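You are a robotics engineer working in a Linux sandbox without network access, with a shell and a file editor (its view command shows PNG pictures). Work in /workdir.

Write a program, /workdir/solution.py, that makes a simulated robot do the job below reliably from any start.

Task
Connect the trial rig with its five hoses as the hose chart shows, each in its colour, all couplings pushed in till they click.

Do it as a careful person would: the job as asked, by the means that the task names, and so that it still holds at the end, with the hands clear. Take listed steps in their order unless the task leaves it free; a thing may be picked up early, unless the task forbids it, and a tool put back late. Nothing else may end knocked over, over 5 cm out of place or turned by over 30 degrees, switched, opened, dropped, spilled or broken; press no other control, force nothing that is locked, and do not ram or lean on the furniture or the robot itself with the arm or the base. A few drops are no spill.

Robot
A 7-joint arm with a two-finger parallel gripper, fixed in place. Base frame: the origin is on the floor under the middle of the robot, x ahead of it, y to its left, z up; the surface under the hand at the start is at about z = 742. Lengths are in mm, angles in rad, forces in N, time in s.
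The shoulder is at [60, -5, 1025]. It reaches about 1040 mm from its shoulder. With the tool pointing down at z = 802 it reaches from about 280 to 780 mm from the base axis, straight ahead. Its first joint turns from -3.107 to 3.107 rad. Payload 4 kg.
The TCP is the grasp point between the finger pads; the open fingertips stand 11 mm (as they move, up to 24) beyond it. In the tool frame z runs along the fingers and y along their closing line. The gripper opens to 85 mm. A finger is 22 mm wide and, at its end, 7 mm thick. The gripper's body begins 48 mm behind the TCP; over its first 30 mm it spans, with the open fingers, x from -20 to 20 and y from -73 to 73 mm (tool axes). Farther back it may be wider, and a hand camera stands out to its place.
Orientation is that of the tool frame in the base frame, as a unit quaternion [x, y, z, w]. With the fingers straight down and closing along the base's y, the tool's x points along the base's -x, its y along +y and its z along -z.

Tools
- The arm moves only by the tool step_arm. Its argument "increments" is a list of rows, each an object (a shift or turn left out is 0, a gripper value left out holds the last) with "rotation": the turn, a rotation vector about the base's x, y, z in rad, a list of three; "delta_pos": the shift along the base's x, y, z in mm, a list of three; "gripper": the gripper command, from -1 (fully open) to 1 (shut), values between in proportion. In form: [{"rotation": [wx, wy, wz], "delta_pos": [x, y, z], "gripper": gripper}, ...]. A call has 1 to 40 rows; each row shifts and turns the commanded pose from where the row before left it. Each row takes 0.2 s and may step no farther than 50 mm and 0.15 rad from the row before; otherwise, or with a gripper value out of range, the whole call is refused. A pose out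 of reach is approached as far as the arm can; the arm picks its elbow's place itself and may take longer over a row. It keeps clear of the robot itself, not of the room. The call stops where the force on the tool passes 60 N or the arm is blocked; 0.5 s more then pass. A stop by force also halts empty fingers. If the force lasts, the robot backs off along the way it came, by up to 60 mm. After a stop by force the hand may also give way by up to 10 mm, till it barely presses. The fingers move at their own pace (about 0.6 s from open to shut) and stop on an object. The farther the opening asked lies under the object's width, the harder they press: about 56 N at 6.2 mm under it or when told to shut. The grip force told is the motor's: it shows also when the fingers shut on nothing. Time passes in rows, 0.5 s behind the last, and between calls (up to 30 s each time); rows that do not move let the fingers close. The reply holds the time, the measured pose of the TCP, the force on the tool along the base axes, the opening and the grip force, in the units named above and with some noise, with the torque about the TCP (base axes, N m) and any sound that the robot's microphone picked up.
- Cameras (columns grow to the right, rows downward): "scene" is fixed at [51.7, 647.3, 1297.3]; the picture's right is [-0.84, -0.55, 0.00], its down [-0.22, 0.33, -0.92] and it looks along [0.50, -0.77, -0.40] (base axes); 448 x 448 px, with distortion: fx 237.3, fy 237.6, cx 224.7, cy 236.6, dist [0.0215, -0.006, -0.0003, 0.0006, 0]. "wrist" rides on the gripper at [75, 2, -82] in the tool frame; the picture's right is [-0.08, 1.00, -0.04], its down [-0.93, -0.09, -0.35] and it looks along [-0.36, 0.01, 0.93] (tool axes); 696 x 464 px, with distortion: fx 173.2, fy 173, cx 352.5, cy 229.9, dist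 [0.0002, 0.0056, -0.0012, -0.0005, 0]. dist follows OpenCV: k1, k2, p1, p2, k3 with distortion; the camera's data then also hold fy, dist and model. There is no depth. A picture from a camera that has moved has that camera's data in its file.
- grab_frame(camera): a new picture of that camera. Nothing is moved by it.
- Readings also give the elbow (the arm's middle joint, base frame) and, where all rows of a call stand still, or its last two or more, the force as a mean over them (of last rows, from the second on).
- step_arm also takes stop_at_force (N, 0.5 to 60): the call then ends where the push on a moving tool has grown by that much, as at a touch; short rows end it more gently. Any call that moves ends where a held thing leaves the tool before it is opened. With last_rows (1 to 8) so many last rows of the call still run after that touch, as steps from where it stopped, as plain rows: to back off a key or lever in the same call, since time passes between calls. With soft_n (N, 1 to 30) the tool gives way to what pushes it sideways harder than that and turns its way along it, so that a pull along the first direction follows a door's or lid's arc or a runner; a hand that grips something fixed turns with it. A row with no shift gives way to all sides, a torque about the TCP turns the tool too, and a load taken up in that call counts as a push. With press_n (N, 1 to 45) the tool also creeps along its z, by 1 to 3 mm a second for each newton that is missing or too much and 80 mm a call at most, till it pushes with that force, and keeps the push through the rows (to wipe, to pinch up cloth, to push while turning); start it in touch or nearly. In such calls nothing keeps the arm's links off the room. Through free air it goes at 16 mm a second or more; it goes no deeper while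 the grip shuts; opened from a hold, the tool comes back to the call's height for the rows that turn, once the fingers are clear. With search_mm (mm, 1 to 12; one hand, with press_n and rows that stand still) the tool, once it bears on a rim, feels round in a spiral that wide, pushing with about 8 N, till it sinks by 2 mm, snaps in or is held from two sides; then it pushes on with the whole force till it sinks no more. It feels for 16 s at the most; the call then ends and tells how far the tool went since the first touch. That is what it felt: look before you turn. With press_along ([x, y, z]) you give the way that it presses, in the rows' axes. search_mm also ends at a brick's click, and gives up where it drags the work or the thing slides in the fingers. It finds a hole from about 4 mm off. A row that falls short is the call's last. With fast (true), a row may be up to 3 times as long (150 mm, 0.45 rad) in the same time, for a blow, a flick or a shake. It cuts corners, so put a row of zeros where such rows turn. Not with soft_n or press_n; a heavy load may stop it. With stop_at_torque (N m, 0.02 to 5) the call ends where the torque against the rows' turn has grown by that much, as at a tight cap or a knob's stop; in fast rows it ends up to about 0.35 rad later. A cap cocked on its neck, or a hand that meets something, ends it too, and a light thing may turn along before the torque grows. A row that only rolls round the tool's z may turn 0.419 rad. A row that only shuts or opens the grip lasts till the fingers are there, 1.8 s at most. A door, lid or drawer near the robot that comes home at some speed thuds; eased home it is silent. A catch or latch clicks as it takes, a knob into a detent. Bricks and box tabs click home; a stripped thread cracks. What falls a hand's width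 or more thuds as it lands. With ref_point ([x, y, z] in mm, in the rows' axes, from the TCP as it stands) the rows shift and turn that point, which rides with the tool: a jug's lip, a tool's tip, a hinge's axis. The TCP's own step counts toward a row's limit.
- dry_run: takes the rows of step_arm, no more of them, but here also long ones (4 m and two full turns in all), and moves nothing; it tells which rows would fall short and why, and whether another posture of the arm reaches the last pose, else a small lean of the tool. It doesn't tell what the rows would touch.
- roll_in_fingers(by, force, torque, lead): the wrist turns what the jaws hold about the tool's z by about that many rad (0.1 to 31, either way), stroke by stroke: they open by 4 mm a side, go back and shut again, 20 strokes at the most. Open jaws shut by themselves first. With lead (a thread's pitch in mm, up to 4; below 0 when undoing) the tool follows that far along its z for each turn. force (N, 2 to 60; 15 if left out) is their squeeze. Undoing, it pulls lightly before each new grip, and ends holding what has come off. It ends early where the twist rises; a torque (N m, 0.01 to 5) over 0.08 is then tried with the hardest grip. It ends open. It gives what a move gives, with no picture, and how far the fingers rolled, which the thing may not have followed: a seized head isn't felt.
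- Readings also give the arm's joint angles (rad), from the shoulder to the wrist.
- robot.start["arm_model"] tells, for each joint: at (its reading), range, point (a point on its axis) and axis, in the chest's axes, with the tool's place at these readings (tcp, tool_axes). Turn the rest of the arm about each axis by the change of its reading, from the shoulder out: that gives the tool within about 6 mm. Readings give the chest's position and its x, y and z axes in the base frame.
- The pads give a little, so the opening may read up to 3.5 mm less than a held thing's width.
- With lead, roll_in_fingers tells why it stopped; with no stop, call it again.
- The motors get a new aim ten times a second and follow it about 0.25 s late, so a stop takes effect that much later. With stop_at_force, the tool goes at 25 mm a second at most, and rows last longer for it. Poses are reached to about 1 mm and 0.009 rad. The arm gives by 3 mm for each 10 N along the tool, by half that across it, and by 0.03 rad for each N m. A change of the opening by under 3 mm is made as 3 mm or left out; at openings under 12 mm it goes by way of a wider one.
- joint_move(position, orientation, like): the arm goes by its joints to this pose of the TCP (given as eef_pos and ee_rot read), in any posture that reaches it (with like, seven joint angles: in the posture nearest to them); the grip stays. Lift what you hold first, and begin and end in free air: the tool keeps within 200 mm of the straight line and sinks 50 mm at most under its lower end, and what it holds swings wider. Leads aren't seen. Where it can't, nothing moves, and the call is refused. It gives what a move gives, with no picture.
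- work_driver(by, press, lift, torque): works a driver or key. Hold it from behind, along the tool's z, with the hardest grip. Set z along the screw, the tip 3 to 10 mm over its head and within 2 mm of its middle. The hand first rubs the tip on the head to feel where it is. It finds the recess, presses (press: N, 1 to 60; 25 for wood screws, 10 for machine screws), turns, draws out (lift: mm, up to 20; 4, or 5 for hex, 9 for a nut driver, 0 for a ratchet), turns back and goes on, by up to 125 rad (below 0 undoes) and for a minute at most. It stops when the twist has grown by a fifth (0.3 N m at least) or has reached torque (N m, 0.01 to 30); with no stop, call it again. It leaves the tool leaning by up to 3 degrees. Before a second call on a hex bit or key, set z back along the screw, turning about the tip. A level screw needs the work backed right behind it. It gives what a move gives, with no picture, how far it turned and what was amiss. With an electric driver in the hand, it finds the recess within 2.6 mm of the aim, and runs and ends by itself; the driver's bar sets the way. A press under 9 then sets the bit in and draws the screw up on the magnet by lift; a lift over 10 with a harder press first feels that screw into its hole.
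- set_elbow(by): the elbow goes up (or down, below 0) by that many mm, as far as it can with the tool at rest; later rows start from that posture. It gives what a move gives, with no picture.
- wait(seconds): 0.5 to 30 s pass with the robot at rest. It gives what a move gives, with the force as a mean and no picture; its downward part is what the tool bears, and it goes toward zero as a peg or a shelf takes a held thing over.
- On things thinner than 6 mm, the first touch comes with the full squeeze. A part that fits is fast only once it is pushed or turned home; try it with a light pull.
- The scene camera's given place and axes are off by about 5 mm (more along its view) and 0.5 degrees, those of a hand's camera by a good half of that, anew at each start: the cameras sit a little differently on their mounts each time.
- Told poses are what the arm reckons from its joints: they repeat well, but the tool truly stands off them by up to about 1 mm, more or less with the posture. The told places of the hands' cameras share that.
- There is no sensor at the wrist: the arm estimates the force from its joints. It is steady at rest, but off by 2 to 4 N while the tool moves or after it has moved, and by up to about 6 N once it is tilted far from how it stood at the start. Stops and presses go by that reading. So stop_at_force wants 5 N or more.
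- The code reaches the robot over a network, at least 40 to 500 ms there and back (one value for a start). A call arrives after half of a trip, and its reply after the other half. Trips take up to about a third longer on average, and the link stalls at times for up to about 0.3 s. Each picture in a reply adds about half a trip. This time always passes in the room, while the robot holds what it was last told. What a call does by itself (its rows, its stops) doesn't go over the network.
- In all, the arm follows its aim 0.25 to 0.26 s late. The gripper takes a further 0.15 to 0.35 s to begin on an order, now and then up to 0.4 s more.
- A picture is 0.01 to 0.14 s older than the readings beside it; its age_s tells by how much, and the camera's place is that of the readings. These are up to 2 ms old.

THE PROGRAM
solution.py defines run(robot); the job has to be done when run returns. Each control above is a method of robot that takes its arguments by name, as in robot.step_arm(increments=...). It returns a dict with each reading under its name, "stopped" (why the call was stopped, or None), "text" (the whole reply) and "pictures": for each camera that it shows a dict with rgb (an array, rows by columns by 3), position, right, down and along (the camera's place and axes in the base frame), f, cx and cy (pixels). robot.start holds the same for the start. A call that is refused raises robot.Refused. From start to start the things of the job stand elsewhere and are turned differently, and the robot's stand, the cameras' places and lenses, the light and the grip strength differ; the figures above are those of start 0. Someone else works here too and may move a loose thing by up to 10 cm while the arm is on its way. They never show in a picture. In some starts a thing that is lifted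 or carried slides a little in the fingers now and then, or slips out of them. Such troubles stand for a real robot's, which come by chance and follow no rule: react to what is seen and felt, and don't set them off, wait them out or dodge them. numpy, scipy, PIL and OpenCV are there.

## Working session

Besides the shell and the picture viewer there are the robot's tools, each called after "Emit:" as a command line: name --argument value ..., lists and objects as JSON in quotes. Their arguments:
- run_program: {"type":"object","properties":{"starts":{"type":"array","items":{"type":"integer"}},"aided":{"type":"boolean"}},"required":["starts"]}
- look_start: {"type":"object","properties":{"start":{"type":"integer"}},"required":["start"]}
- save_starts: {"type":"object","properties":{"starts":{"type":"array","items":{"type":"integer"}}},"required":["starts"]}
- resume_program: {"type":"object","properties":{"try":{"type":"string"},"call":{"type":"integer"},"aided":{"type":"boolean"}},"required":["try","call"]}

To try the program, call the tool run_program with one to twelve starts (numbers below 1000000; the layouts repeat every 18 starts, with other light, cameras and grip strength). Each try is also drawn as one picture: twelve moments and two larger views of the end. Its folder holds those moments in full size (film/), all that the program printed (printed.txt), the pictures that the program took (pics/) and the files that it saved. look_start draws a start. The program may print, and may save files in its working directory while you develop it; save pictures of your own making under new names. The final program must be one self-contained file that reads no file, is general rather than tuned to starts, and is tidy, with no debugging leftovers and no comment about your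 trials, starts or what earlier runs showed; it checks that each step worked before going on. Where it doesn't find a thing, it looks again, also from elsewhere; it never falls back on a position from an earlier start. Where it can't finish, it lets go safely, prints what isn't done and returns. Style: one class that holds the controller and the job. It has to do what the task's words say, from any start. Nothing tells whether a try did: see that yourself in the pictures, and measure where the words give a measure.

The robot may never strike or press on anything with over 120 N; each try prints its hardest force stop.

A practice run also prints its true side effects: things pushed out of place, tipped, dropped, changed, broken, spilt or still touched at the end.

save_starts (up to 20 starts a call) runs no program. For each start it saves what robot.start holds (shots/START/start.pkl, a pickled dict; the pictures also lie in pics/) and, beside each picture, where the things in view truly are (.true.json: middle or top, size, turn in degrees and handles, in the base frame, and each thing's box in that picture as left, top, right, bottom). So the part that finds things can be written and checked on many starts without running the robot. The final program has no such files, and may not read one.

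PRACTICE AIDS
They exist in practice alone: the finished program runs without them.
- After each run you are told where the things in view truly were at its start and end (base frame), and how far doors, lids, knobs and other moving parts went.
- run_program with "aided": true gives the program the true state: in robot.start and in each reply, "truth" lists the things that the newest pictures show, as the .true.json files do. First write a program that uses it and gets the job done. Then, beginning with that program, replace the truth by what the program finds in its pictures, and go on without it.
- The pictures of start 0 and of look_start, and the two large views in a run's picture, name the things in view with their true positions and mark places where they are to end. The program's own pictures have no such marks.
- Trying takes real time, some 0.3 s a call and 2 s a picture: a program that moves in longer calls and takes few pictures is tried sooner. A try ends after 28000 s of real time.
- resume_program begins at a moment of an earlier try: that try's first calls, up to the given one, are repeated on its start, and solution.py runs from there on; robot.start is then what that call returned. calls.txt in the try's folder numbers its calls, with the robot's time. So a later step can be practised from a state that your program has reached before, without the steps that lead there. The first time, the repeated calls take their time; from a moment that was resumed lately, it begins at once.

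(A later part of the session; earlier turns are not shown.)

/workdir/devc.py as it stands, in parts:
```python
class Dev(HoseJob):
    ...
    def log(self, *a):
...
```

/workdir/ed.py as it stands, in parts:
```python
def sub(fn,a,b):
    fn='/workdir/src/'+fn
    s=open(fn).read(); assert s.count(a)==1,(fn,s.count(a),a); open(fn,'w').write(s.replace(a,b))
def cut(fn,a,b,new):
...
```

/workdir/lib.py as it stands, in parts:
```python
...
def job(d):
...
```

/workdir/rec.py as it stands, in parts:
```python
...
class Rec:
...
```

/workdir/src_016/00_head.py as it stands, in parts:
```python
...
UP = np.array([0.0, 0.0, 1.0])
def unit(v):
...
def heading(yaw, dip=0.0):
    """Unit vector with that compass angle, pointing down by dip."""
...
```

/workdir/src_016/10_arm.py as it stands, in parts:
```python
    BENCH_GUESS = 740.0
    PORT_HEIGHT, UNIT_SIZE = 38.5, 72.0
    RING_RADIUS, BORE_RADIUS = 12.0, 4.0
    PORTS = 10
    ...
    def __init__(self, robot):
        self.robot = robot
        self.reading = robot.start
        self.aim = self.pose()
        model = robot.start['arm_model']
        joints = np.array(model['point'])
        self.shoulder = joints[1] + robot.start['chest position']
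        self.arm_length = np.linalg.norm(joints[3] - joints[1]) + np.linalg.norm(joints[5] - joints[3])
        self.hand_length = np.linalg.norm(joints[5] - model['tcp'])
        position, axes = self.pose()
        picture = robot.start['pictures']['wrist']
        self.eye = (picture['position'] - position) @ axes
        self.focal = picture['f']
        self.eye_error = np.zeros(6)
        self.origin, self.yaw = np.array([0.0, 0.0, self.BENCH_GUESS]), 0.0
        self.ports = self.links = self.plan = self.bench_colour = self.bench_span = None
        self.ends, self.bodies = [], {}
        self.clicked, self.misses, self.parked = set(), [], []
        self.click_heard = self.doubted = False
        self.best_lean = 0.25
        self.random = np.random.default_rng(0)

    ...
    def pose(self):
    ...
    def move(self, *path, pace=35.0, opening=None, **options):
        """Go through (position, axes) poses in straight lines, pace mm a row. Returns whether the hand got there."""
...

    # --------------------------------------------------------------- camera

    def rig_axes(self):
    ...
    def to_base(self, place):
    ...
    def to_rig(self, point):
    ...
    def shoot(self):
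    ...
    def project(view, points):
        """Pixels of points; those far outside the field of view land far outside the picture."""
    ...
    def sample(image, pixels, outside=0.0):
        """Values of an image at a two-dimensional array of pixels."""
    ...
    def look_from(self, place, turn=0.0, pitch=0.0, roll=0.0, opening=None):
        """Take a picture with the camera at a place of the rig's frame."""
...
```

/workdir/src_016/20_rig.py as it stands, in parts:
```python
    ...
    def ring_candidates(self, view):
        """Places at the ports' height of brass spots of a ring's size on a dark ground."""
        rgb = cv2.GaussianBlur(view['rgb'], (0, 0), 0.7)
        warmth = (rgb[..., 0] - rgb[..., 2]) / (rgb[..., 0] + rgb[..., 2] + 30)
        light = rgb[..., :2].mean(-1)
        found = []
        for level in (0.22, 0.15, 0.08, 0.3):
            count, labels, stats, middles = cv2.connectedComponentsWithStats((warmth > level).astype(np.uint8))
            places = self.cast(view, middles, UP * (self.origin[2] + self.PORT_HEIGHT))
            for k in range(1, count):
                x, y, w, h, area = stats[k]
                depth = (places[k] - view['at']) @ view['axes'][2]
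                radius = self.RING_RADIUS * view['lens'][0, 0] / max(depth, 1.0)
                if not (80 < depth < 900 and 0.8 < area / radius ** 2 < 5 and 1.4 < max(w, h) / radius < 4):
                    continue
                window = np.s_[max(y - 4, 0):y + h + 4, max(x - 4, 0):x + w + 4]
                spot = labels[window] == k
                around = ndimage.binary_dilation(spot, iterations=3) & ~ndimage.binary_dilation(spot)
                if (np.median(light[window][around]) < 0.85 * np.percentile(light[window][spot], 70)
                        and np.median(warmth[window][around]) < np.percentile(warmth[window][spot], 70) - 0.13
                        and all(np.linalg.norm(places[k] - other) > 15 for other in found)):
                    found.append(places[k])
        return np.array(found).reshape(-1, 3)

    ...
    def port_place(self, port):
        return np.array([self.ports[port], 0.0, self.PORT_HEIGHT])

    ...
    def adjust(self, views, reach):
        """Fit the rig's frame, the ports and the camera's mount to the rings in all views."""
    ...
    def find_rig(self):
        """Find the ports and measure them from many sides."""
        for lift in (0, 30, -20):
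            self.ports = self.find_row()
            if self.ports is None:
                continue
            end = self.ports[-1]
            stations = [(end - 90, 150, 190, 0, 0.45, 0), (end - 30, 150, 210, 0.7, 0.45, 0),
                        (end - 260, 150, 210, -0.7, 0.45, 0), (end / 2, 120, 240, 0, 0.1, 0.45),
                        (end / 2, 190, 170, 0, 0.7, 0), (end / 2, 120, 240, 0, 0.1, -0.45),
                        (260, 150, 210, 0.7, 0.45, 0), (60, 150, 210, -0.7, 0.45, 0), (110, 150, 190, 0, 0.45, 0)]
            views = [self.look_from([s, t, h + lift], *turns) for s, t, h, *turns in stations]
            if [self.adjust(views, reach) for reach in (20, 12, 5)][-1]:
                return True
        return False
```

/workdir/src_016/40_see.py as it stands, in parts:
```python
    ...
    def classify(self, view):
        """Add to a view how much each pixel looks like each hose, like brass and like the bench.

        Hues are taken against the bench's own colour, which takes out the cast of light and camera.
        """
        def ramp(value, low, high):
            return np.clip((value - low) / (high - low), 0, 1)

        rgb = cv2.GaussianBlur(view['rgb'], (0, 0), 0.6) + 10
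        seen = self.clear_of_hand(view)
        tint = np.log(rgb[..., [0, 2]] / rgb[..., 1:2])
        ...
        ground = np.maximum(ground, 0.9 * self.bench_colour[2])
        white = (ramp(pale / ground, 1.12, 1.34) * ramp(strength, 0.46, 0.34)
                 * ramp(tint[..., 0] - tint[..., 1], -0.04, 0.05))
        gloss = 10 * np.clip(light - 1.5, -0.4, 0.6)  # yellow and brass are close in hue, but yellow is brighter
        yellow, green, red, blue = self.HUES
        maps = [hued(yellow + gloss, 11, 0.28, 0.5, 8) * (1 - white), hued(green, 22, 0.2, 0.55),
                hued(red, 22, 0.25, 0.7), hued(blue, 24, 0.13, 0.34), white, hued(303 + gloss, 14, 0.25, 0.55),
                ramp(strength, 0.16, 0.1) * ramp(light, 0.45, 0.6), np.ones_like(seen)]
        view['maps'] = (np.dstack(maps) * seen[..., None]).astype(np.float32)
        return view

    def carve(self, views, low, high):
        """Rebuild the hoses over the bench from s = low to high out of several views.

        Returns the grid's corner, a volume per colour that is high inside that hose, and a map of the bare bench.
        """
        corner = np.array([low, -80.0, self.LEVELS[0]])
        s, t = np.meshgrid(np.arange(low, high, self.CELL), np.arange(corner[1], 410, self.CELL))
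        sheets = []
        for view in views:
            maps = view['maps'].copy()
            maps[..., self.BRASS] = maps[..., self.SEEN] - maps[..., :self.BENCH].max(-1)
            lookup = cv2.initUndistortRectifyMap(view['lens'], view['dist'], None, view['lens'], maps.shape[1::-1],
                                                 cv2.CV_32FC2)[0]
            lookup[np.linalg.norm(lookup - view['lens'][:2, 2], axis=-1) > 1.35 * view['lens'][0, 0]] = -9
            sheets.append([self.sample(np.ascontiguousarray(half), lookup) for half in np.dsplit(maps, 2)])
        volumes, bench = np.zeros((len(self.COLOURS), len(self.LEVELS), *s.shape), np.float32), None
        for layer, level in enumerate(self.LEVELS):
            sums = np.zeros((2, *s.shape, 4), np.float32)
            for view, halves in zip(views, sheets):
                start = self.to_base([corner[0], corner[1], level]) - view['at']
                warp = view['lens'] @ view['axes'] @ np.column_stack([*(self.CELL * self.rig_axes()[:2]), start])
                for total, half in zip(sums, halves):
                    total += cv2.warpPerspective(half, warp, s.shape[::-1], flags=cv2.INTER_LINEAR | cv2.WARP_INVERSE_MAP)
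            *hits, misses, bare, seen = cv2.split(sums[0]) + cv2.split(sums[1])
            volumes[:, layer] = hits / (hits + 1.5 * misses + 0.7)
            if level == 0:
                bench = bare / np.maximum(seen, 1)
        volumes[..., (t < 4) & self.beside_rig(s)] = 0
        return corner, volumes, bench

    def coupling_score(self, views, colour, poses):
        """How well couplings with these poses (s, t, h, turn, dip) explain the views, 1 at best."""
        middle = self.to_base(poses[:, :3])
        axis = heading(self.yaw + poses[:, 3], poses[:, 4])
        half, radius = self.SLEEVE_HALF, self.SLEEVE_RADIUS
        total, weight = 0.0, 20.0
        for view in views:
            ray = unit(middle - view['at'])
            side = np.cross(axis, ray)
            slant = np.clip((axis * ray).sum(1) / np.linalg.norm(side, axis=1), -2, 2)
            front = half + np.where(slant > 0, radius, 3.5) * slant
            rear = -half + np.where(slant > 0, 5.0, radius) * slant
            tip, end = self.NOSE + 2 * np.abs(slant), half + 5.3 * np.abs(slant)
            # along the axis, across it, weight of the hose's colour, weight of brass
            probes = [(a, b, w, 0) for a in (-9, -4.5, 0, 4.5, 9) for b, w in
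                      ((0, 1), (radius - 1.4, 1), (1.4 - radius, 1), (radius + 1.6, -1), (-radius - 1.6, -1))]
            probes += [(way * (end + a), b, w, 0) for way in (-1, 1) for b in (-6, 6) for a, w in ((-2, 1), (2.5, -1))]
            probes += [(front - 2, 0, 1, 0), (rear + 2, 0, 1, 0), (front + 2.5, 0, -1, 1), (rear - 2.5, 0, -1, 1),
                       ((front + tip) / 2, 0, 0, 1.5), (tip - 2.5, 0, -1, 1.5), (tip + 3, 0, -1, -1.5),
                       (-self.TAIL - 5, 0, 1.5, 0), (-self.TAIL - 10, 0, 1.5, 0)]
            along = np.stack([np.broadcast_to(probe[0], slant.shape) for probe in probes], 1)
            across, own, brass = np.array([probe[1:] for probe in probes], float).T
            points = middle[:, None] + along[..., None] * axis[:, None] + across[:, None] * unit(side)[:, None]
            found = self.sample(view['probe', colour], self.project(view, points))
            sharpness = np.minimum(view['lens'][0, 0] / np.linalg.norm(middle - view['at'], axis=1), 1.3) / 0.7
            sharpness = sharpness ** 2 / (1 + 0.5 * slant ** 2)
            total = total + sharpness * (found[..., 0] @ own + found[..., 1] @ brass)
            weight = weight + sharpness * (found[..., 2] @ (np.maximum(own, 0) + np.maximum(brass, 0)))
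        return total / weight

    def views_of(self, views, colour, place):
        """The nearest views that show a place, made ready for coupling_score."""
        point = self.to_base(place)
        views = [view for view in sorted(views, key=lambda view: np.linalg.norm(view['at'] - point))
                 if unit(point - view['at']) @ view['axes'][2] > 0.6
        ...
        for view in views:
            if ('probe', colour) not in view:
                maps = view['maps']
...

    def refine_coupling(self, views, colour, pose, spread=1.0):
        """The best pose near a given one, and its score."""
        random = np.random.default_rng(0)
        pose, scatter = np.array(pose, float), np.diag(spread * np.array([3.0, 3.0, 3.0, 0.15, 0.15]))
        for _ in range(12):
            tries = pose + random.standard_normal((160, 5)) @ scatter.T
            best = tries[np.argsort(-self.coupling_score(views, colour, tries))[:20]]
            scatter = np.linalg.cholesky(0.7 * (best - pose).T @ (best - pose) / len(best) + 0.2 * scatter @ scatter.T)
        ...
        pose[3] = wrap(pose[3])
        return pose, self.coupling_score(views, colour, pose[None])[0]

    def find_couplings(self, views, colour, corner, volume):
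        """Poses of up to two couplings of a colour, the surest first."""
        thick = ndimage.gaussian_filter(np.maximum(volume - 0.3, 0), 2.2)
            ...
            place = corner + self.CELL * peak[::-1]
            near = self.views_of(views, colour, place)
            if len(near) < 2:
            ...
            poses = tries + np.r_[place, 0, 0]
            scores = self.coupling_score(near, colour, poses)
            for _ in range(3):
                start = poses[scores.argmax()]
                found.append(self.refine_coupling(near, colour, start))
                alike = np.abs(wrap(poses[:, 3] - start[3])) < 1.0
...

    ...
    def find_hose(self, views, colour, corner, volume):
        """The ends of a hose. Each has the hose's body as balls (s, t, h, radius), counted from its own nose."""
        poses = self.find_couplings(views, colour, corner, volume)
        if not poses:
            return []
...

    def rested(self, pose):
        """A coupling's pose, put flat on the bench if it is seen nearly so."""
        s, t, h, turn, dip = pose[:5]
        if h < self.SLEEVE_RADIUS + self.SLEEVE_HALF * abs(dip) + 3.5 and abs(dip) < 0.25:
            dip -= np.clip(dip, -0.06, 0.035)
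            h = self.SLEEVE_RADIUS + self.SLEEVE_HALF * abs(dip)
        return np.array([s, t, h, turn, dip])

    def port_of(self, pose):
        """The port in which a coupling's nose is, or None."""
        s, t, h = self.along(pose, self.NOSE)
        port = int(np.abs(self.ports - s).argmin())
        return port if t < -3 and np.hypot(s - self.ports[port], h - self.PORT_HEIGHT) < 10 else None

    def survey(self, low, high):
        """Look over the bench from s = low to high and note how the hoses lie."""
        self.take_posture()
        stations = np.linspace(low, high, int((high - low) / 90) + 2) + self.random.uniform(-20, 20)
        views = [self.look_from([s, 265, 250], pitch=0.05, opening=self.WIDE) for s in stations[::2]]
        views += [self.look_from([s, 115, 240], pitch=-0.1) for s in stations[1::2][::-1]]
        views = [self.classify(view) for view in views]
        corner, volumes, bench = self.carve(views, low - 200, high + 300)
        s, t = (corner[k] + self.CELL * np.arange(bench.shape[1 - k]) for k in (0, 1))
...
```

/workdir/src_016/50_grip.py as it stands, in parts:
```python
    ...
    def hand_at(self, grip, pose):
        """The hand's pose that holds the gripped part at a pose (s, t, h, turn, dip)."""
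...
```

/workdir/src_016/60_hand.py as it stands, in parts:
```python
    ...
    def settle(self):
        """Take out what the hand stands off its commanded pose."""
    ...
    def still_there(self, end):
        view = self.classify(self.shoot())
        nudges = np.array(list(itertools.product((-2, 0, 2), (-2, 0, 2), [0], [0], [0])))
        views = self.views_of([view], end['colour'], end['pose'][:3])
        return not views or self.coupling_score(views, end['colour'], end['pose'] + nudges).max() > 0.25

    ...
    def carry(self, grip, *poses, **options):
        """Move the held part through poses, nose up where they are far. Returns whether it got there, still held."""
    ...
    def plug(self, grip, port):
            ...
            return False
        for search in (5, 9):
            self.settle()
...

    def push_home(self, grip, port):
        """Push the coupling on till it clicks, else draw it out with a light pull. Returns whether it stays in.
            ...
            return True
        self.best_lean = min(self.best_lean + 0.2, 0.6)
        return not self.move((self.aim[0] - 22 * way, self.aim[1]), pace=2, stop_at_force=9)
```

```bash
cd /workdir && cat > /tmp/e.py <<'E'
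import sys; sys.path.insert(0,'/workdir')
from ed import *
F='40_see.py'
sub(F,'''        """Add to a view how much each pixel looks like each hose, like brass and like the bench.
''','''        """The view with maps (0 to 255) of how much each pixel looks like each hose, like brass and like the bench.
''')
sub(F,'''        view['maps'] = (np.dstack(maps) * seen[..., None]).astype(np.float32)
        return view
''','''        return dict(view, rgb=None, maps=np.dstack([np.uint8(255 * seen * layer + 0.5) for layer in maps]))
''')
sub(F,'''        volumes, bench = np.zeros((len(self.COLOURS), len(self.LEVELS), *s.shape), np.float32), None
''','''        volumes, bench = np.zeros((len(self.COLOURS), len(self.LEVELS), *s.shape), np.uint8), None
''')
sub(F,'''            sums = np.zeros((2, *s.shape, 4), np.float32)
''','''            sums = np.zeros((2, *s.shape, 4), np.uint16)
''')
sub(F,'''            *hits, misses, bare, seen = cv2.split(sums[0]) + cv2.split(sums[1])
            volumes[:, layer] = hits / (hits + 1.5 * misses + 0.7)
''','''            *hits, misses, bare, seen = np.float32(cv2.split(sums[0]) + cv2.split(sums[1])) / 255
            volumes[:, layer] = [255 * hit / (hit + 1.5 * misses + 0.7) for hit in hits]
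''')
sub(F,'''            found = self.sample(view['probe', colour], self.project(view, points))
''','''            found = self.sample(view['probe'], self.project(view, points)) / 255
''')
sub(F,'''    def coupling_score(self, views, colour, poses):''','''    def coupling_score(self, views, poses):''')
cut(F,'    def views_of(','    def refine_coupling','''    def probed(self, view, colour):
        """The view made ready for coupling_score: where the colour is, where brass is, and what is not hidden."""
        maps = view['maps']
        hidden = np.delete(maps[..., :self.BRASS], colour, -1).max(-1) * (1 - maps[..., self.BRASS] / 255)
        return dict(view, probe=np.dstack([maps[..., [colour, self.BRASS]], np.uint8(maps[..., self.SEEN] - 0.7 * hidden)]))

    def views_of(self, views, place):
        """The nearest views that show a place."""
        point = self.to_base(place)
        return [view for view in sorted(views, key=lambda view: np.linalg.norm(view['at'] - point))
                if unit(point - view['at']) @ view['axes'][2] > 0.6
                and self.sample(view['maps'][..., self.SEEN], self.project(view, point[None, None]))[0, 0] > 127][:5]

''')
sub(F,'''    def refine_coupling(self, views, colour, pose, spread=1.0):''','''    def refine_coupling(self, views, pose):''')
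sub(F,'np.diag(spread * np.array([3.0, 3.0, 3.0, 0.15, 0.15]))','np.diag([3.0, 3.0, 3.0, 0.15, 0.15])')
sub(F,'self.coupling_score(views, colour, tries)','self.coupling_score(views, tries)')
sub(F,'self.coupling_score(views, colour, pose[None])','self.coupling_score(views, pose[None])')
sub(F,'''    def find_couplings(self, views, colour, corner, volume):
        """Poses of up to two couplings of a colour, the surest first."""''','''    def find_couplings(self, views, corner, volume):
        """Poses and scores of what may be a hose's couplings, the surest first."""''')
sub(F,'self.views_of(views, colour, place)','self.views_of(views, place)')
sub(F,'self.coupling_score(near, colour, poses)','self.coupling_score(near, poses)')
sub(F,'self.refine_coupling(near, colour, start)','self.refine_coupling(near, start)')
sub(F,'''        poses = self.find_couplings(views, colour, corner, volume)
''','''        volume = volume / np.float32(255)
        poses = self.find_couplings([self.probed(view, colour) for view in views], corner, volume)
''')
cut(F,'    def rested(','    def survey','''    def rested(self, pose):
        """A coupling's pose, put straight into its port or flat on the bench if it is seen nearly so."""
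        (s, t, h, turn, dip), port = pose[:5], self.port_of(pose)
        if port is not None:
            return np.array([self.ports[port], t, self.port_height, 0, 0])
        if h < self.SLEEVE_RADIUS + self.SLEEVE_HALF * abs(dip) + 3.5 and abs(dip) < 0.25:
            dip -= np.clip(dip, -0.06, 0.035)
            h = self.SLEEVE_RADIUS + self.SLEEVE_HALF * abs(dip)
        return np.array([s, t, h, turn, dip])

    def port_of(self, pose):
        """The port in which a coupling's nose is, or None."""
        s, t, h = pose[:3]
        port = int(np.abs(self.ports - s).argmin())
        return port if t < self.NOSE - 2 and abs(s - self.ports[port]) < 8 and abs(h - self.port_height) < 10 else None

''')
sub(F,'''        views = [self.look_from([s, 265, 250], pitch=0.05, opening=self.WIDE) for s in stations[::2]]
        views += [self.look_from([s, 115, 240], pitch=-0.1) for s in stations[1::2][::-1]]
        views = [self.classify(view) for view in views]
''','''        stations = [([s, 265, 250], 0.05) for s in stations[::2]] + [([s, 115, 240], -0.1) for s in stations[1::2][::-1]]
        views = [self.classify(self.look_from(place, pitch=pitch, opening=self.WIDE)) for place, pitch in stations]
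''')
F='60_hand.py'
sub(F,'''        view = self.classify(self.shoot())
''','''        view = self.probed(self.classify(self.shoot()), end['colour'])
''')
sub(F,"self.views_of([view], end['colour'], end['pose'][:3])","self.views_of([view], end['pose'][:3])")
sub(F,"self.coupling_score(views, end['colour'], end['pose'] + nudges)","self.coupling_score(views, end['pose'] + nudges)")
# size
F='10_arm.py'
sub(F,'''    PORT_HEIGHT, UNIT_SIZE = 38.5, 72.0
''','''    PORT_HEIGHT, PORT_GAP, UNIT_SIZE = 38.5, 51.55, 72.0
''')
sub(F,'''        self.ports = self.links''','''        self.size, self.port_height = 1.0, self.PORT_HEIGHT
        self.ports = self.links''')
sub(F,'''        self.best_lean = 0.25
''','')
F='20_rig.py'
sub(F,'''0.0, self.PORT_HEIGHT])''','''0.0, self.port_height])''')
sub(F,'''            if [self.adjust(views, reach) for reach in (20, 12, 5)][-1]:
                return True
        return False
''','''            if [self.adjust(views, reach) for reach in (20, 12, 5)][-1]:
                self.gauge_size()
                return True
        return False

    def gauge_size(self):
        """The gap between the two ports of a unit tells the size of the parts, and so how high the ports are."""
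        self.size = np.clip(np.sort(np.diff(self.ports))[:4].mean() / self.PORT_GAP, 0.92, 1.08)
        rise = (self.size - 1) * (self.PORT_HEIGHT - self.SLEEVE_RADIUS)
        self.origin, self.port_height = self.origin - rise * UP, self.port_height + rise
''')
sub('70_plan.py','self.PORT_HEIGHT','self.port_height')
sub('60_hand.py','self.PORT_HEIGHT','self.port_height')
sub('60_hand.py','''        self.best_lean = min(self.best_lean + 0.2, 0.6)
''','')
sub('50_grip.py','self.best_lean','0.25')
E
python3 /tmp/e.py && python3 build.py && python3 t20.py 016_start6:50 016_start13:620
```

```text
016_start6:50 cpu 12.4 MB 138 353
   yellow [ 55.17 222.83   9.    -0.1   -0.08] False None ax0.1 lat0.0 z-0.6 yaw0 dip-4/-1
   yellow [ -2.92 219.82   8.6    0.02  -0.04] False None ax-0.1 lat-0.5 z-1.1 yaw-3 dip-2/0
   green [139.22  58.16   8.1   -0.03   0.  ] True None ax-0.2 lat0.2 z-1.7 yaw1 dip0/0
   green [71.5  67.14  8.1   0.03  0.  ] True None ax-0.3 lat-0.2 z-1.7 yaw-0 dip0/0
   red [243.97  68.58   8.1   -0.14   0.  ] True None ax0.6 lat-0.4 z-1.7 yaw0 dip0/0
   red [342.82 101.07   8.1   -0.53   0.  ] True None ax0.1 lat-1.4 z-1.7 yaw-0 dip0/0
   blue [482.88  58.42   8.1   -0.41   0.  ] True None ax0.1 lat-0.7 z-1.7 yaw1 dip0/0
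   blue [460.66  49.34   8.1   -0.73   0.  ] True None ax-0.4 lat-0.9 z-1.7 yaw-1 dip0/0
   white [653.78  33.2    8.1    0.48   0.  ] True None ax-0.8 lat1.2 z-1.7 yaw1 dip0/0
   white [589.65  75.42   8.25   0.5    0.01] True None ax-0.9 lat0.6 z-1.6 yaw-0 dip1/0
016_start13:620 cpu 15.0 MB 353 480
   yellow [ 0.   11.86 38.5   0.    0.  ] True 0 ax-0.1 lat-1.1 z-0.1 yaw-1 dip0/0
   yellow [218.87  12.24  38.5    0.     0.  ] True 3 ax-0.4 lat-0.8 z-0.1 yaw1 dip0/1
   green [93.84 12.22 38.5   0.    0.  ] True 1 ax-0.3 lat-0.8 z-0.1 yaw-0 dip0/0
   green [270.94  12.18  38.5    0.     0.  ] True 4 ax0.6 lat-0.7 z-0.1 yaw1 dip0/0
   red [343.78  12.99  38.5    0.     0.  ] True 5 ax-1.2 lat-0.6 z-0.1 yaw1 dip0/0
   red [145.91  12.86  38.5    0.     0.  ] True 2 ax-0.1 lat0.2 z0.9 yaw-1 dip0/-1
   blue [534.89  13.09  38.5    0.     0.  ] True 8 ax-1.1 lat-0.5 z0.9 yaw-0 dip0/-1
   blue [394.93  12.62  38.5    0.     0.  ] True 6 ax0.1 lat-0.6 z-0.1 yaw-0 dip0/0
   white [579.43  26.05   8.1    0.08   0.  ] True None ax0.1 lat-1.2 z0.5 yaw0 dip0/0
   white [644.96  13.44  38.5    0.     0.  ] True 9 ax-0.9 lat-0.5 z0.9 yaw-0 dip0/-1
```

```bash
cd /workdir && cat > /tmp/e.py <<'E'
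import sys; sys.path.insert(0,'/workdir')
from ed import *
sub('10_arm.py','''    # --------------------------------------------------------------- camera
''','''    def brace(self):
        """Swing the elbow to where the wrist's joints share the load of a push toward the rig."""
        (position, axes), elbow = self.pose(), self.reading['elbow'] - self.shoulder
        wrist = position - self.hand_length * axes[:, 2] - self.shoulder
        swings = np.linspace(-0.8, 0.8, 33)
        elbows = Rotation.from_rotvec(np.outer(swings, unit(wrist))).apply(elbow)
        forearms, moment = unit(wrist - elbows), np.cross(axes[:, 2], heading(self.yaw))
        load = np.maximum(np.abs(forearms @ moment), np.abs(unit(np.cross(forearms, axes[:, 2])) @ moment))
        other_side = (elbows @ np.cross(wrist, UP)) * (elbow @ np.cross(wrist, UP)) < 0
        rise = (elbows - elbow)[np.argmin(np.maximum(load, 0.62) + 0.1 * np.abs(swings) + other_side), 2]
        if abs(rise) > 3:
            self.reading = self.robot.set_elbow(by=float(rise))

    # --------------------------------------------------------------- camera
''')
cut('60_hand.py','''        for search in (5, 9):''','''    def push_home''','''        self.brace()
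        return self.enter(grip, port) and self.push_home(grip, port)

    def nose_offset(self, grip, port):
        """Where the held coupling's tip is from its port's mouth: aside, before it and above it."""
        position, axes = self.pose()
        flush, flush_axes = self.hand_at(grip, [self.ports[port], self.size * self.NOSE, self.port_height, 0, 0])
        tip = position + axes @ flush_axes.T @ (self.to_base(self.port_place(port)) - flush)
        return self.to_rig(tip) - self.port_place(port)

    def enter(self, grip, port):
        return False

''')
E
python3 /tmp/e.py; cat > e4.py <<'E'
class Poke(Dev):
    def tr(self, port):
        p = self.pose()[0]
        t = min([t for t in self.robot.truth if 'coupl' in t['name']], key=lambda t: np.linalg.norm(t['centre'] - p))
        return np.round(self.to_rig(np.array(t['centre'])) - self.port_place(port) - [0, t['size'][2] / 2, 0], 1), t['tilt'] - 90
    def brace(self):
        a = (np.round(self.reading['elbow']), self.reading['joint angles']); super().brace()
        self.log('brace', a, np.round(self.reading['elbow']), self.reading['joint angles'], np.round(self.pose()[0] - self.aim[0], 1))
    def enter(self, grip, port):
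        for ds, dh in [(0, 0), (0, 1), (0, -1), (1, 0), (-1, 0), (0, 2), (0, -2), (2, 0), (-2, 0), (0, 3), (0, -3), (3, 0), (-3, 0), (0, 4.5), (0, -4.5), (0, 0)]:
            at = lambda t: [self.ports[port] + ds, self.size * self.NOSE + t, self.port_height + dh, 0, 0]
            self.carry(grip, at(4), pace=5); self.settle()
            a = (np.round(self.nose_offset(grip, port), 1), *self.tr(port))
            self.move((self.aim[0] + 12 * heading(self.yaw), self.aim[1]), pace=2)
            self.log((ds, dh), *a, '|', np.round(self.nose_offset(grip, port), 1), *self.tr(port), np.round(self.rig_axes() @ self.reading['wrist_force']), self.reading['opening'])
            self.move((self.aim[0] - 13 * heading(self.yaw), self.aim[1]), pace=4)
        raise KeyboardInterrupt
def run(robot):
    j = Poke(Rec(robot))
    try: j.run()
    except KeyboardInterrupt: print('aborted')
E
python3 build.py rec.py devc.py e4.py
```

```text
(no output)
```

Emit:
run_program --starts '[12,10,6,5]' --aided true

```text
start 12: the program ran to its end; ended at 434 s after 209 calls; force stops 0; side effects: tr green b is still touched; picture: runs/017_start12/film.png
truly, at the start (base frame, mm): yellow hose middle [377.0, 487.0, 734.0]; yellow coupling middle [474.0, 457.0, 739.0], turned -124.0 degrees; yellow coupling middle [441.0, 408.0, 739.0], turned -124.0 degrees; green hose middle [455.0, 358.0, 735.0]; green coupling middle [559.0, 369.0, 739.0], turned -107.0 degrees; green coupling middle [541.0, 312.0, 739.0], turned -107.0 degrees; red hose middle [439.0, 194.0, 735.0]; red coupling middle [537.0, 198.0, 739.0], turned -103.0 degrees; red coupling middle [534.0, 168.0, 739.0], turned -91.0 degrees; blue hose middle [436.0, -41.0, 735.0]; blue coupling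 middle [508.0, 31.0, 739.0], turned -62.0 degrees; blue coupling middle [535.0, -23.0, 739.0], turned -62.0 degrees; white hose middle [338.0, -85.0, 737.0]; white coupling middle [445.0, -55.0, 740.0], turned -92.0 degrees; white coupling middle [420.0, -154.0, 739.0], turned -110.0 degrees
truly, at the end (base frame, mm): yellow hose middle [466.0, 506.0, 735.0]; yellow coupling middle [571.0, 526.0, 739.0], turned -96.0 degrees; yellow coupling middle [551.0, 442.0, 739.0], turned -110.0 degrees; green hose middle [495.0, 234.0, 743.0]; green coupling middle [591.0, 280.0, 739.0], turned -87.0 degrees; green coupling middle [590.0, 210.0, 768.0], turned -93.0 degrees; red hose middle [423.0, -236.0, 735.0]; red coupling middle [529.0, -218.0, 739.0], turned -96.0 degrees; red coupling middle [506.0, -300.0, 739.0], turned -111.0 degrees; blue hose middle [436.0, -41.0, 735.0]; blue coupling middle [508.0, 31.0, 739.0], turned -62.0 degrees; blue coupling middle [535.0, -23.0, 739.0], turned -62.0 degrees; white hose middle [338.0, -85.0, 737.0]; white coupling middle [445.0, -55.0, 740.0], turned -92.0 degrees; white coupling middle [420.0, -154.0, 739.0], turned -110.0 degrees
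aborted

start 10: the program ran to its end; ended at 375 s after 210 calls; force stops 0; side effects: tr green a is still touched; picture: runs/017_start10/film.png
truly, at the start (base frame, mm): yellow hose middle [305.0, 368.0, 737.0]; yellow coupling middle [370.0, 445.0, 741.0], turned -59.0 degrees; yellow coupling middle [412.0, 369.0, 741.0], turned -82.0 degrees; green hose middle [374.0, 194.0, 737.0]; green coupling middle [421.0, 283.0, 741.0], turned -46.0 degrees; green coupling middle [464.0, 240.0, 741.0], turned -46.0 degrees; red hose middle [454.0, 96.0, 737.0]; red coupling middle [531.0, 156.0, 741.0], turned -68.0 degrees; red coupling middle [543.0, 129.0, 741.0], turned -52.0 degrees; blue hose middle [349.0, -14.0, 737.0]; blue coupling middle [440.0, 20.0, 741.0], turned -84.0 degrees; blue coupling middle [444.0, -6.0, 741.0], turned -69.0 degrees; white hose middle [396.0, -137.0, 737.0]; white coupling middle [500.0, -123.0, 741.0], turned -102.0 degrees; white coupling middle [474.0, -208.0, 741.0], turned -113.0 degrees
truly, at the end (base frame, mm): yellow hose middle [387.0, 423.0, 737.0]; yellow coupling middle [459.0, 498.0, 741.0], turned -61.0 degrees; yellow coupling middle [493.0, 412.0, 741.0], turned -88.0 degrees; green hose middle [439.0, 328.0, 747.0]; green coupling middle [534.0, 359.0, 770.0], turned -90.0 degrees; green coupling middle [534.0, 283.0, 741.0], turned -98.0 degrees; red hose middle [402.0, -330.0, 737.0]; blue hose middle [349.0, -14.0, 737.0]; blue coupling middle [440.0, 20.0, 741.0], turned -84.0 degrees; blue coupling middle [444.0, -6.0, 741.0], turned -69.0 degrees; white hose middle [396.0, -137.0, 737.0]
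aborted

start 6: the program ran to its end; ended at 367 s after 219 calls; force stops 0; side effects: tr blue a is still touched; tr blue hose is still touched; picture: runs/017_start6/film.png
truly, at the start (base frame, mm): yellow hose middle [202.0, 466.0, 740.0]; yellow coupling middle [295.0, 502.0, 752.0], turned -80.0 degrees; yellow coupling middle [298.0, 443.0, 752.0], turned -90.0 degrees; green hose middle [377.0, 375.0, 748.0]; green coupling middle [455.0, 444.0, 752.0], turned -82.0 degrees; green coupling middle [471.0, 377.0, 752.0], turned -86.0 degrees; red hose middle [368.0, 241.0, 748.0]; red coupling middle [471.0, 272.0, 752.0], turned -92.0 degrees; red coupling middle [450.0, 170.0, 752.0], turned -114.0 degrees; blue hose middle [425.0, 86.0, 748.0]; blue coupling middle [507.0, 35.0, 752.0], turned -108.0 degrees; white hose middle [449.0, -157.0, 748.0]; white coupling middle [502.0, -71.0, 752.0], turned -55.0 degrees; white coupling middle [551.0, -131.0, 752.0], turned -57.0 degrees
truly, at the end (base frame, mm): yellow hose middle [202.0, 466.0, 740.0]; yellow coupling middle [295.0, 502.0, 752.0], turned -80.0 degrees; yellow coupling middle [298.0, 443.0, 752.0], turned -90.0 degrees; green hose middle [456.0, -479.0, 748.0]; red hose middle [428.0, -282.0, 748.0]; blue hose middle [405.0, 383.0, 757.0]; blue coupling middle [498.0, 425.0, 777.0], turned -83.0 degrees; blue coupling middle [501.0, 340.0, 752.0], turned -97.0 degrees; white hose middle [449.0, -157.0, 748.0]; white coupling middle [502.0, -71.0, 752.0], turned -55.0 degrees
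aborted

start 5: the program ran to its end; ended at 366 s after 221 calls; force stops 0; side effects: tr blue b is still touched; picture: runs/017_start5/film.png
truly, at the start (base frame, mm): yellow hose middle [419.0, 515.0, 734.0]; yellow coupling middle [507.0, 553.0, 739.0], turned -82.0 degrees; yellow coupling middle [516.0, 526.0, 739.0], turned -69.0 degrees; green hose middle [376.0, 417.0, 734.0]; green coupling middle [476.0, 403.0, 739.0], turned -115.0 degrees; green coupling middle [451.0, 349.0, 739.0], turned -115.0 degrees; red hose middle [446.0, 197.0, 734.0]; red coupling middle [528.0, 254.0, 739.0], turned -75.0 degrees; red coupling middle [549.0, 193.0, 739.0], turned -74.0 degrees; blue hose middle [384.0, 160.0, 737.0]; blue coupling middle [478.0, 188.0, 739.0], turned -90.0 degrees; blue coupling middle [482.0, 143.0, 739.0], turned -83.0 degrees; white hose middle [454.0, -94.0, 734.0]; white coupling middle [550.0, -60.0, 739.0], turned -94.0 degrees; white coupling middle [548.0, -118.0, 739.0], turned -73.0 degrees
truly, at the end (base frame, mm): yellow hose middle [409.0, -405.0, 734.0]; yellow coupling middle [498.0, -354.0, 739.0], turned -78.0 degrees; yellow coupling middle [511.0, -431.0, 739.0], turned -88.0 degrees; green hose middle [415.0, -248.0, 734.0]; green coupling middle [507.0, -200.0, 739.0], turned -79.0 degrees; green coupling middle [515.0, -278.0, 739.0], turned -90.0 degrees; red hose middle [446.0, 197.0, 734.0]; red coupling middle [528.0, 254.0, 739.0], turned -75.0 degrees; red coupling middle [549.0, 193.0, 739.0], turned -75.0 degrees; blue hose middle [479.0, 334.0, 745.0]; blue coupling middle [571.0, 385.0, 739.0], turned -78.0 degrees; blue coupling middle [577.0, 300.0, 769.0], turned -92.0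 degrees; white hose middle [454.0, -94.0, 734.0]; white coupling middle [550.0, -60.0, 739.0], turned -94.0 degrees; white coupling middle [548.0, -118.0, 739.0], turned -73.0 degrees
aborted
```

```bash
cd /workdir && for s in 12 10 6 5; do echo == $s; tail -n 18 runs/017_start$s/log.txt | cut -d']' -f2- | sed 's/  */ /g; s/array//g' | cut -c1-220; done
```

```text
== 12
 take green [171. 88. 8.] [-0.21 -0. ] shi -3.0 beh 0.0 lea 0.3 ope 30.2 gap 20.0 wid 16.7 F92 ok
 brace (([ 353., 58., 1322.]), [0.215, 0.794, -0.384, 1.724, -2.281, -0.557, -1.234]) [ 353. 58. 1322.] [0.215, 0.794, -0.384, 1.724, -2.281, -0.557, -1.234] [ 1.3 -1.8 0.5]
 (0, 0) [-0.2 3.9 -0.1] [0.4 5.6 0.1] 0 | [-0.1 -4.5 0.5] [-0.1 -3.4 0.1] 0 [1. 7. 5.] 16.7
 (0, 1) [-0.3 4.2 1. ] [-0.6 5.6 1.1] 0 | [ 0.4 -4.6 0.5] [-0.1 -3.4 0.1] 0 [1. 7. 3.] 16.7
 (0, -1) [-0.2 4.5 -1.6] [-0.6 5.6 -1.9] 0 | [-0.9 -1.4 -2.8] [-0.9 -0.4 -2.9] -1 [ 1. 11. 4.] 16.7
 (1, 0) [ 0.3 3.8 -0. ] [0.3 4.6 0.1] 0 | [ 0.4 -4.6 0.5] [-0.1 -3.4 0.1] 0 [-0. 8. 2.] 16.7
 (-1, 0) [-1.3 3.9 0.6] [-1.7 4.7 0.1] 0 | [-0. -4.4 0.4] [-0.1 -3.4 0.1] 0 [2. 7. 4.] 16.7
 (0, 2) [1.2 3.3 1.7] [1.3 4.5 1.1] 0 | [ 0.1 -5. 0.6] [-0.1 -3.4 0.1] -1 [-0. 7. 2.] 16.7
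 (0, -2) [-0.3 3.5 -2.4] [ 0.3 4.6 -2.9] 0 | [-0.3 -1.4 -3.5] [ 0.1 -0.4 -2.9] -1 [ 1. 10. 2.] 16.7
 (2, 0) [ 1.8 4.4 -0.3] [ 1.4 5.5 -0.9] 0 | [ 0.4 -4.2 0.6] [ 0.9 -3.5 0.1] 0 [-1. 4. 3.] 16.7
 (-2, 0) [-1.5 4.5 -0.8] [-1.6 5.7 -0.9] 0 | [-2. -1.5 -1.3] [-1.9 -0.3 -0.9] -1 [ 2. 12. 3.] 16.7
 (0, 3) [-0.4 4. 2.7] [-0.6 5.6 2.1] 0 | [ 0.1 -4.6 1. ] [-0.1 -3.4 1.1] -1 [0. 5. 1.] 16.7
 (0, -3) [ 0.4 3.8 -2.6] [ 0.3 4.6 -2.9] -3 | [-0.1 -1.8 -3.7] [ 0.1 -0.4 -3.9] -3 [-0. 12. 4.] 16.7
 (3, 0) [2.4 3.6 0.6] [2.3 4.5 0.1] -2 | [ 2.2 -1.7 -1.3] [ 2.1 -0.5 -1.9] -1 [ 1. 10. 5.] 16.7
 (-3, 0) [-2.8 3.7 -1.2] [-2.7 4.7 -1.9] -1 | [-2.3 -1.8 -1.8] [-1.9 -0.3 -1.9] -1 [ 2. 11. 3.] 16.7
 (0, 4.5) [-0.3 3.6 4.2] [0.3 4.6 3.1] -1 | [-0.4 -1.7 4.1] [ 0.1 -0.4 3.1] -1 [-0. 11. 3.] 16.7
 (0, -4.5) [ 0.5 4.7 -5.3] [ 0.4 5.6 -5.9] 0 | [ 0.3 -1.9 -6.1] [ 0.1 -0.4 -6.9] 0 [ 1. 10. 3.] 16.7
 (0, 0) [ 0.1 4.2 -0.3] [ 0.4 5.6 -0.9] 0 | [ 0.1 -5. 0.1] [-0.1 -3.4 -0.9] 3 [2. 9. 5.] 16.7
== 10
 take green [172. 144. 8.] [0.74 0. ] shi -3.0 beh 0.0 lea 0.3 ope 30.2 gap 20.0 wid 15.6 F96 ok
 brace (([ 415., 82., 1235.]), [0.25, 1.061, -0.974, 1.576, -1.822, -1.056, -1.672]) [ 349. 141. 1297.] [0.471, 0.876, -0.503, 1.583, -2.204, -0.745, -1.478] [ 0.9 0.9 -0.1]
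 (0, 0) [-0.5 4.3 -0.5] [-0.2 5.1 -0.3] 0 | [ 0.4 -4.9 0. ] [-0.2 -3.9 0.7] 0 [3. 7. 4.] 15.6
 (0, 1) [0.2 3.1 1.5] [-0.2 4.1 1.7] 0 | [ 0.5 -4.7 0.1] [-0.2 -3.9 0.7] 0 [2. 7. 2.] 15.6
 (0, -1) [ 0.8 4.7 -1.9] [ 0.8 6.1 -1.3] 0 | [ 0.6 -4.9 -0. ] [-0.2 -3.9 0.7] 0 [1. 7. 5.] 15.6
 (1, 0) [ 0.9 4.5 -0.1] [ 0.8 6.1 -0.3] 0 | [ 0.3 -4.4 -0.1] [ 0.8 -2.9 0.7] 0 [-0. 6. 2.] 15.6
 (-1, 0) [-0.9 4.2 0.3] [-1.2 6.1 0.7] 0 | [ 0.7 -4.5 0. ] [-0.2 -2.9 0.7] 0 [2. 6. 3.] 15.6
 (0, 2) [0.4 4.1 1.8] [0.8 5.1 1.7] 0 | [ 0.5 -4.3 0.1] [ 0.8 -2.9 0.7] 0 [1. 6. 2.] 15.6
 (0, -2) [-0.3 3.5 -1.7] [-0.2 5.1 -1.3] 0 | [-0.4 -2. -1.2] [-0.2 -0.9 -1.3] 0 [ 2. 10. 5.] 15.6
 (2, 0) [2.6 3.9 0.6] [2.8 5.1 0.7] 0 | [ 0.4 -4.3 0. ] [ 0.8 -2.9 0.7] 0 [-0. 5. 2.] 15.6
 (-2, 0) [-1.9 3.6 -1.2] [-2.2 5.1 -1.3] 0 | [-3. -1.6 -2.4] [-3.2 0.1 -1.3] -1 [-0. 10. 2.] 15.6
 (0, 3) [-0.4 4. 3. ] [-0.2 5.1 3.7] 0 | [-1.1 -1.6 1.5] [-1.2 0.1 1.7] -1 [ 1. 10. 2.] 15.6
 (0, -3) [-0.1 4.4 -3.2] [-0.2 5.1 -3.3] 0 | [-0.4 -1.6 -4.5] [-0.2 0.1 -4.3] -1 [1. 8. 1.] 15.6
 (3, 0) [ 3.8 4.3 -1. ] [ 3.8 5.1 -0.3] 0 | [ 2.5 -1.5 -1.8] [ 2.8 0.1 -1.3] -1 [0. 9. 3.] 15.6
 (-3, 0) [-1.9 3.5 -0.3] [-2.2 5.1 -0.3] 0 | [-3.7 -1.5 -1.5] [-4.2 0.1 -1.3] -1 [ 1. 10. 1.] 15.6
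 (0, 4.5) [-0.5 4. 4.1] [-0.2 5.1 4.7] 0 | [-1.3 -1.5 3.2] [-1.2 0.1 3.7] -1 [1. 9. 3.] 15.6
 (0, -4.5) [-0.5 3.9 -4.1] [-0.2 5.1 -4.3] 0 | [-1.2 -1.6 -5.9] [-1.2 0.1 -5.3] -1 [-0. 10. 3.] 15.6
 (0, 0) [ 0.5 3.9 -0.3] [ 0.8 5.1 -0.3] 0 | [ 0.3 -4.6 0. ] [-0.2 -3.9 0.7] 0 [2. 7. 4.] 15.6
== 6
 take blue [461. 49. 8.] [-0.7 0. ] shi -14.0 beh 0.0 lea 0.6 ope 20.2 gap 1.9 wid 15.2 F20 ok
 brace (([ 396., 159., 1222.]), [0.464, 1.098, -1.031, 1.784, -1.398, -1.269, -2.152]) [ 368. 173. 1254.] [0.532, 1.007, -0.874, 1.785, -1.471, -1.126, -2.169] [ 0.9 -0.3 2.5]
 (0, 0) [0.6 4.3 0.4] [-0.1 5.3 0.3] 1 | [-0.4 -6.8 0.2] [-0.9 -5.9 0.3] 0 [-2. 6. -1.] 14.8
 (0, 1) [0.9 4.3 1.5] [1. 4.4 1.3] 0 | [ 0.3 -6.8 1.4] [ 0.2 -6.8 1.3] -1 [-1. 6. 0.] 14.8
 (0, -1) [ 0.3 3.7 -0.6] [ 0. 4.3 -0.7] -1 | [-0.7 -0.3 -2.2] [-1.6 0.1 -1.7] -2 [ 1. 14. 2.] 14.8
 (1, 0) [0.5 3.7 0.5] [0. 4.3 0.3] -1 | [ 0.1 -6.6 0.1] [ 0.2 -6.8 0.3] 0 [-2. 6. 0.] 14.8
 (-1, 0) [-1.1 2.8 0.3] [-1.9 3.1 0.3] 1 | [ 0.4 -6.8 -0.1] [-0.8 -6.9 0.3] 1 [2. 7. 1.] 14.8
 (0, 2) [-0. 4.1 3.3] [0. 4.3 3.3] 0 | [-0.8 -0.2 0.4] [-0.6 0.2 1.3] 3 [ 0. 14. 0.] 14.8
 (0, -2) [ 0.3 4. -1.9] [ 0. 4.3 -0.7] 3 | [ 0.2 -4.1 -1.9] [-0.1 -3.8 -0.7] 4 [-0. 8. 1.] 14.8
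 (2, 0) [1.6 3.6 0.7] [1.1 3.4 1.3] 5 | [ 1.2 -6. -0.4] [ 0.1 -5.8 0.3] 2 [-2. 7. 1.] 14.4
 (-2, 0) [-1.8 3.3 -0.5] [-1.6 0.1 -3.7] 3 | [-4.5 2.5 -1.5] [-3.5 -0.1 -4.7] 4 [ 1. 19. 2.] 5.7
 (0, 3) [-0.2 3.4 3.5] [-0.6 0.2 -0.7] 2 | [-0.7 -4.2 3.2] [-0.8 -6.9 -0.7] 3 [-1. 10. 1.] 5.7
 (0, -3) [ 0.2 4.6 -3.7] [-0.7 1.2 -7.7] 2 | [-2.8 2.6 -5.3] [-2.6 -0. -7.7] 4 [ 1. 16. 3.] 5.7
 (3, 0) [3.7 3.2 0.2] [ 2.4 0.5 -3.7] 2 | [ 0.4 2.1 -1.1] [ 0.4 0.3 -4.7] 3 [-0. 19. 2.] 6.1
 (-3, 0) [-1.7 3.3 -0.7] [-2.6 -0. -4.7] 2 | [-5.4 2. -1.8] [-4.5 -0.2 -5.7] 3 [-0. 18. 2.] 5.7
 (0, 4.5) [0.2 3.7 5.1] [-0.6 0.2 1.3] 2 | [-0.7 -4.6 3.6] [-0.8 -6.9 -0.7] 3 [-1. 8. 1.] 5.7
 (0, -4.5) [ 1.2 3. -4.3] [ 0.4 0.3 -8.7] 1 | [-2.6 1.9 -5.5] [-1.6 0.1 -9.7] 2 [ 2. 20. 2.] 5.7
 (0, 0) [0.3 3.3 0.3] [-0.6 0.2 -4.7] 2 | [-2.7 2. -1.4] [-1.6 0.1 -4.7] 3 [ 0. 17. 2.] 5.7
== 5
 take blue [431. 119. 8.] [0.18 0. ] shi -3.0 beh 0.0 lea 0.3 ope 24.2 gap 1.9 wid 16.1 F85 ok
 brace (([ 384., 76., 1282.]), [0.25, 0.922, -0.674, 1.611, -2.03, -0.806, -1.51]) [ 367. 96. 1297.] [0.325, 0.876, -0.532, 1.614, -2.15, -0.723, -1.44] [-2.2 -0.4 0.6]
 (0, 0) [-1.3 4. 0.2] [-1. 4.6 0.1] 0 | [ 0.5 -3.7 0. ] [ 0.7 -3.4 -0.9] 0 [2. 8. 4.] 16.1
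 (0, 1) [-0.1 3.1 2. ] [-0.1 3.6 1.1] 0 | [ 0.6 -3.9 0. ] [ 0.7 -3.4 0.1] 0 [2. 9. 1.] 16.1
 (0, -1) [ 0.9 3.8 -0.7] [ 1. 4.6 -0.9] 0 | [-0.3 -1.4 -1. ] [-0.2 -0.4 -1.9] 0 [ 0. 13. 4.] 16.1
 (1, 0) [0.3 4.1 0.9] [-0. 4.6 0.1] 0 | [ 0.3 -3.8 -0.1] [ 0.7 -3.4 0.1] 0 [2. 8. 2.] 16.1
 (-1, 0) [-1.2 3.7 0.7] [-1. 4.6 0.1] 0 | [ 0.4 -3.6 0.1] [ 0.7 -3.4 0.1] 0 [2. 9. 3.] 16.1
 (0, 2) [0.5 3.8 2.7] [1. 4.6 2.1] 0 | [-0.1 -0.7 2.7] [-0.2 -0.4 3.1] 0 [ 3. 16. 5.] 16.1
 (0, -2) [-0.2 4.2 -1.7] [-0. 4.6 -1.9] 0 | [ 0.1 -1.2 -1.2] [-0.2 -0.4 -1.9] 0 [ 3. 13. 5.] 16.1
 (2, 0) [2.4 3.7 0.4] [3. 4.5 0.1] 0 | [ 0.6 -3.8 0. ] [ 0.7 -3.4 0.1] 0 [-2. 6. 2.] 16.1
 (-2, 0) [-2.3 4.3 -0.1] [-2. 4.7 -0.9] 0 | [-1.9 -0.7 0.1] [-2.2 -0.3 0.1] 0 [ 3. 15. 4.] 16.1
 (0, 3) [-0.1 4.2 3.3] [-0. 4.6 3.1] 0 | [ 0.4 -0.6 3.5] [ 0.8 -0.4 3.1] 0 [ 1. 13. 2.] 16.1
 (0, -3) [-0.7 3.9 -3. ] [-1. 4.6 -3.9] 0 | [-0.4 -0.7 -2.7] [-0.2 -0.4 -2.9] 0 [ 1. 12. 4.] 16.1
 (3, 0) [ 1.9 4.1 -0.2] [ 2. 4.5 -0.9] 0 | [ 0.6 -3.7 -0.1] [ 0.7 -3.4 0.1] 0 [-1. 9. 1.] 16.1
 (-3, 0) [-2.7 3.3 -0.4] [-3.1 3.7 -0.9] 0 | [-3.1 -0.6 -0.4] [-3.2 -0.3 -0.9] 0 [ 1. 13. 3.] 16.1
 (0, 4.5) [-0.6 4.2 5.3] [-0. 4.6 5.1] 0 | [-0. -0.5 5.2] [-0.2 -0.4 5.1] 0 [ 2. 12. 3.] 16.1
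 (0, -4.5) [-0.3 3.6 -4.4] [-0. 4.6 -4.9] 0 | [ 0.4 -0.6 -4.6] [ 0.8 -0.4 -4.9] 0 [ 2. 13. 5.] 16.1
 (0, 0) [-0. 3.6 -0.2] [-0. 4.6 -0.9] 0 | [ 0.4 -4. 0. ] [ 0.7 -3.4 0.1] 0 [1. 8. 2.] 16.1
```

```bash
cd /workdir
cat > t22.py <<'E'
from lib import *
import glob
for d in sorted(glob.glob('runs/%s*'%sys.argv[1])):
    j,cs=job(d); C={c[0]:c for c in cs if c[1]!='note'}; out=[]
    for c in cs:
        if c[1]=='note' and 'take' in c[2] and c[2]['ok']:
            g=c[2]['grip']
            if g['gap']<3 or g['radius']<8 or g['pose'][2]>8.5: continue
            a,b=C[c[0]-1][3],C[c[0]][3]; j.reading=b; p,R=j.pose()
            t=min([t for t in a['truth'] if 'coupl' in t['name']],key=lambda t:np.linalg.norm(t['centre']-p))
            low=min((p+R@[x,0,23.5])[2] for x in(-11,11))
            out.append([low-(t['centre'][2]-t['size'][2]/46.2*8.1),a['wrist_force'][2],b['wrist_force'][2]])
    if out:
        o=np.array(out); print(d[5:],len(o),'corner above bench',np.round(np.percentile(o[:,0],[0,50,100]),1),'Fz open',np.round(np.percentile(o[:,1],[0,50,100])),'shut',np.round(np.percentile(o[:,2],[0,50,100])))
E
python3 t22.py 016
```

```text
016_start1 12 corner above bench [-0.5  0.6  0.8] Fz open [1. 2. 4.] shut [2. 4. 6.]
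016_start10 7 corner above bench [-0.4  0.8  0.9] Fz open [5. 6. 8.] shut [6. 8. 8.]
016_start11 3 corner above bench [0.4 1.1 1.3] Fz open [3. 4. 4.] shut [4. 4. 5.]
016_start12 9 corner above bench [0.5 1.  1.4] Fz open [0. 1. 2.] shut [0. 1. 4.]
016_start13 12 corner above bench [0.3 1.1 1.4] Fz open [-0.  1.  4.] shut [0. 2. 5.]
016_start14 12 corner above bench [-0.1  0.8  1.2] Fz open [-0.  1. 11.] shut [ 1.  2. 14.]
016_start15 11 corner above bench [-0.2  0.6  2.9] Fz open [-1. -0.  1.] shut [-2.  0.  0.]
016_start2 6 corner above bench [0.2 0.3 0.5] Fz open [-1.  1.  4.] shut [1. 3. 4.]
016_start3 7 corner above bench [-0.   0.8  1. ] Fz open [0. 1. 2.] shut [0. 2. 5.]
016_start5 1 corner above bench [0.3 0.3 0.3] Fz open [-0. -0. -0.] shut [2. 2. 2.]
016_start6 1 corner above bench [0.2 0.2 0.2] Fz open [4. 4. 4.] shut [4. 4. 4.]
016_start7 9 corner above bench [0.2 1.1 2.1] Fz open [-1.  2.  3.] shut [-1.  1.  3.]
```

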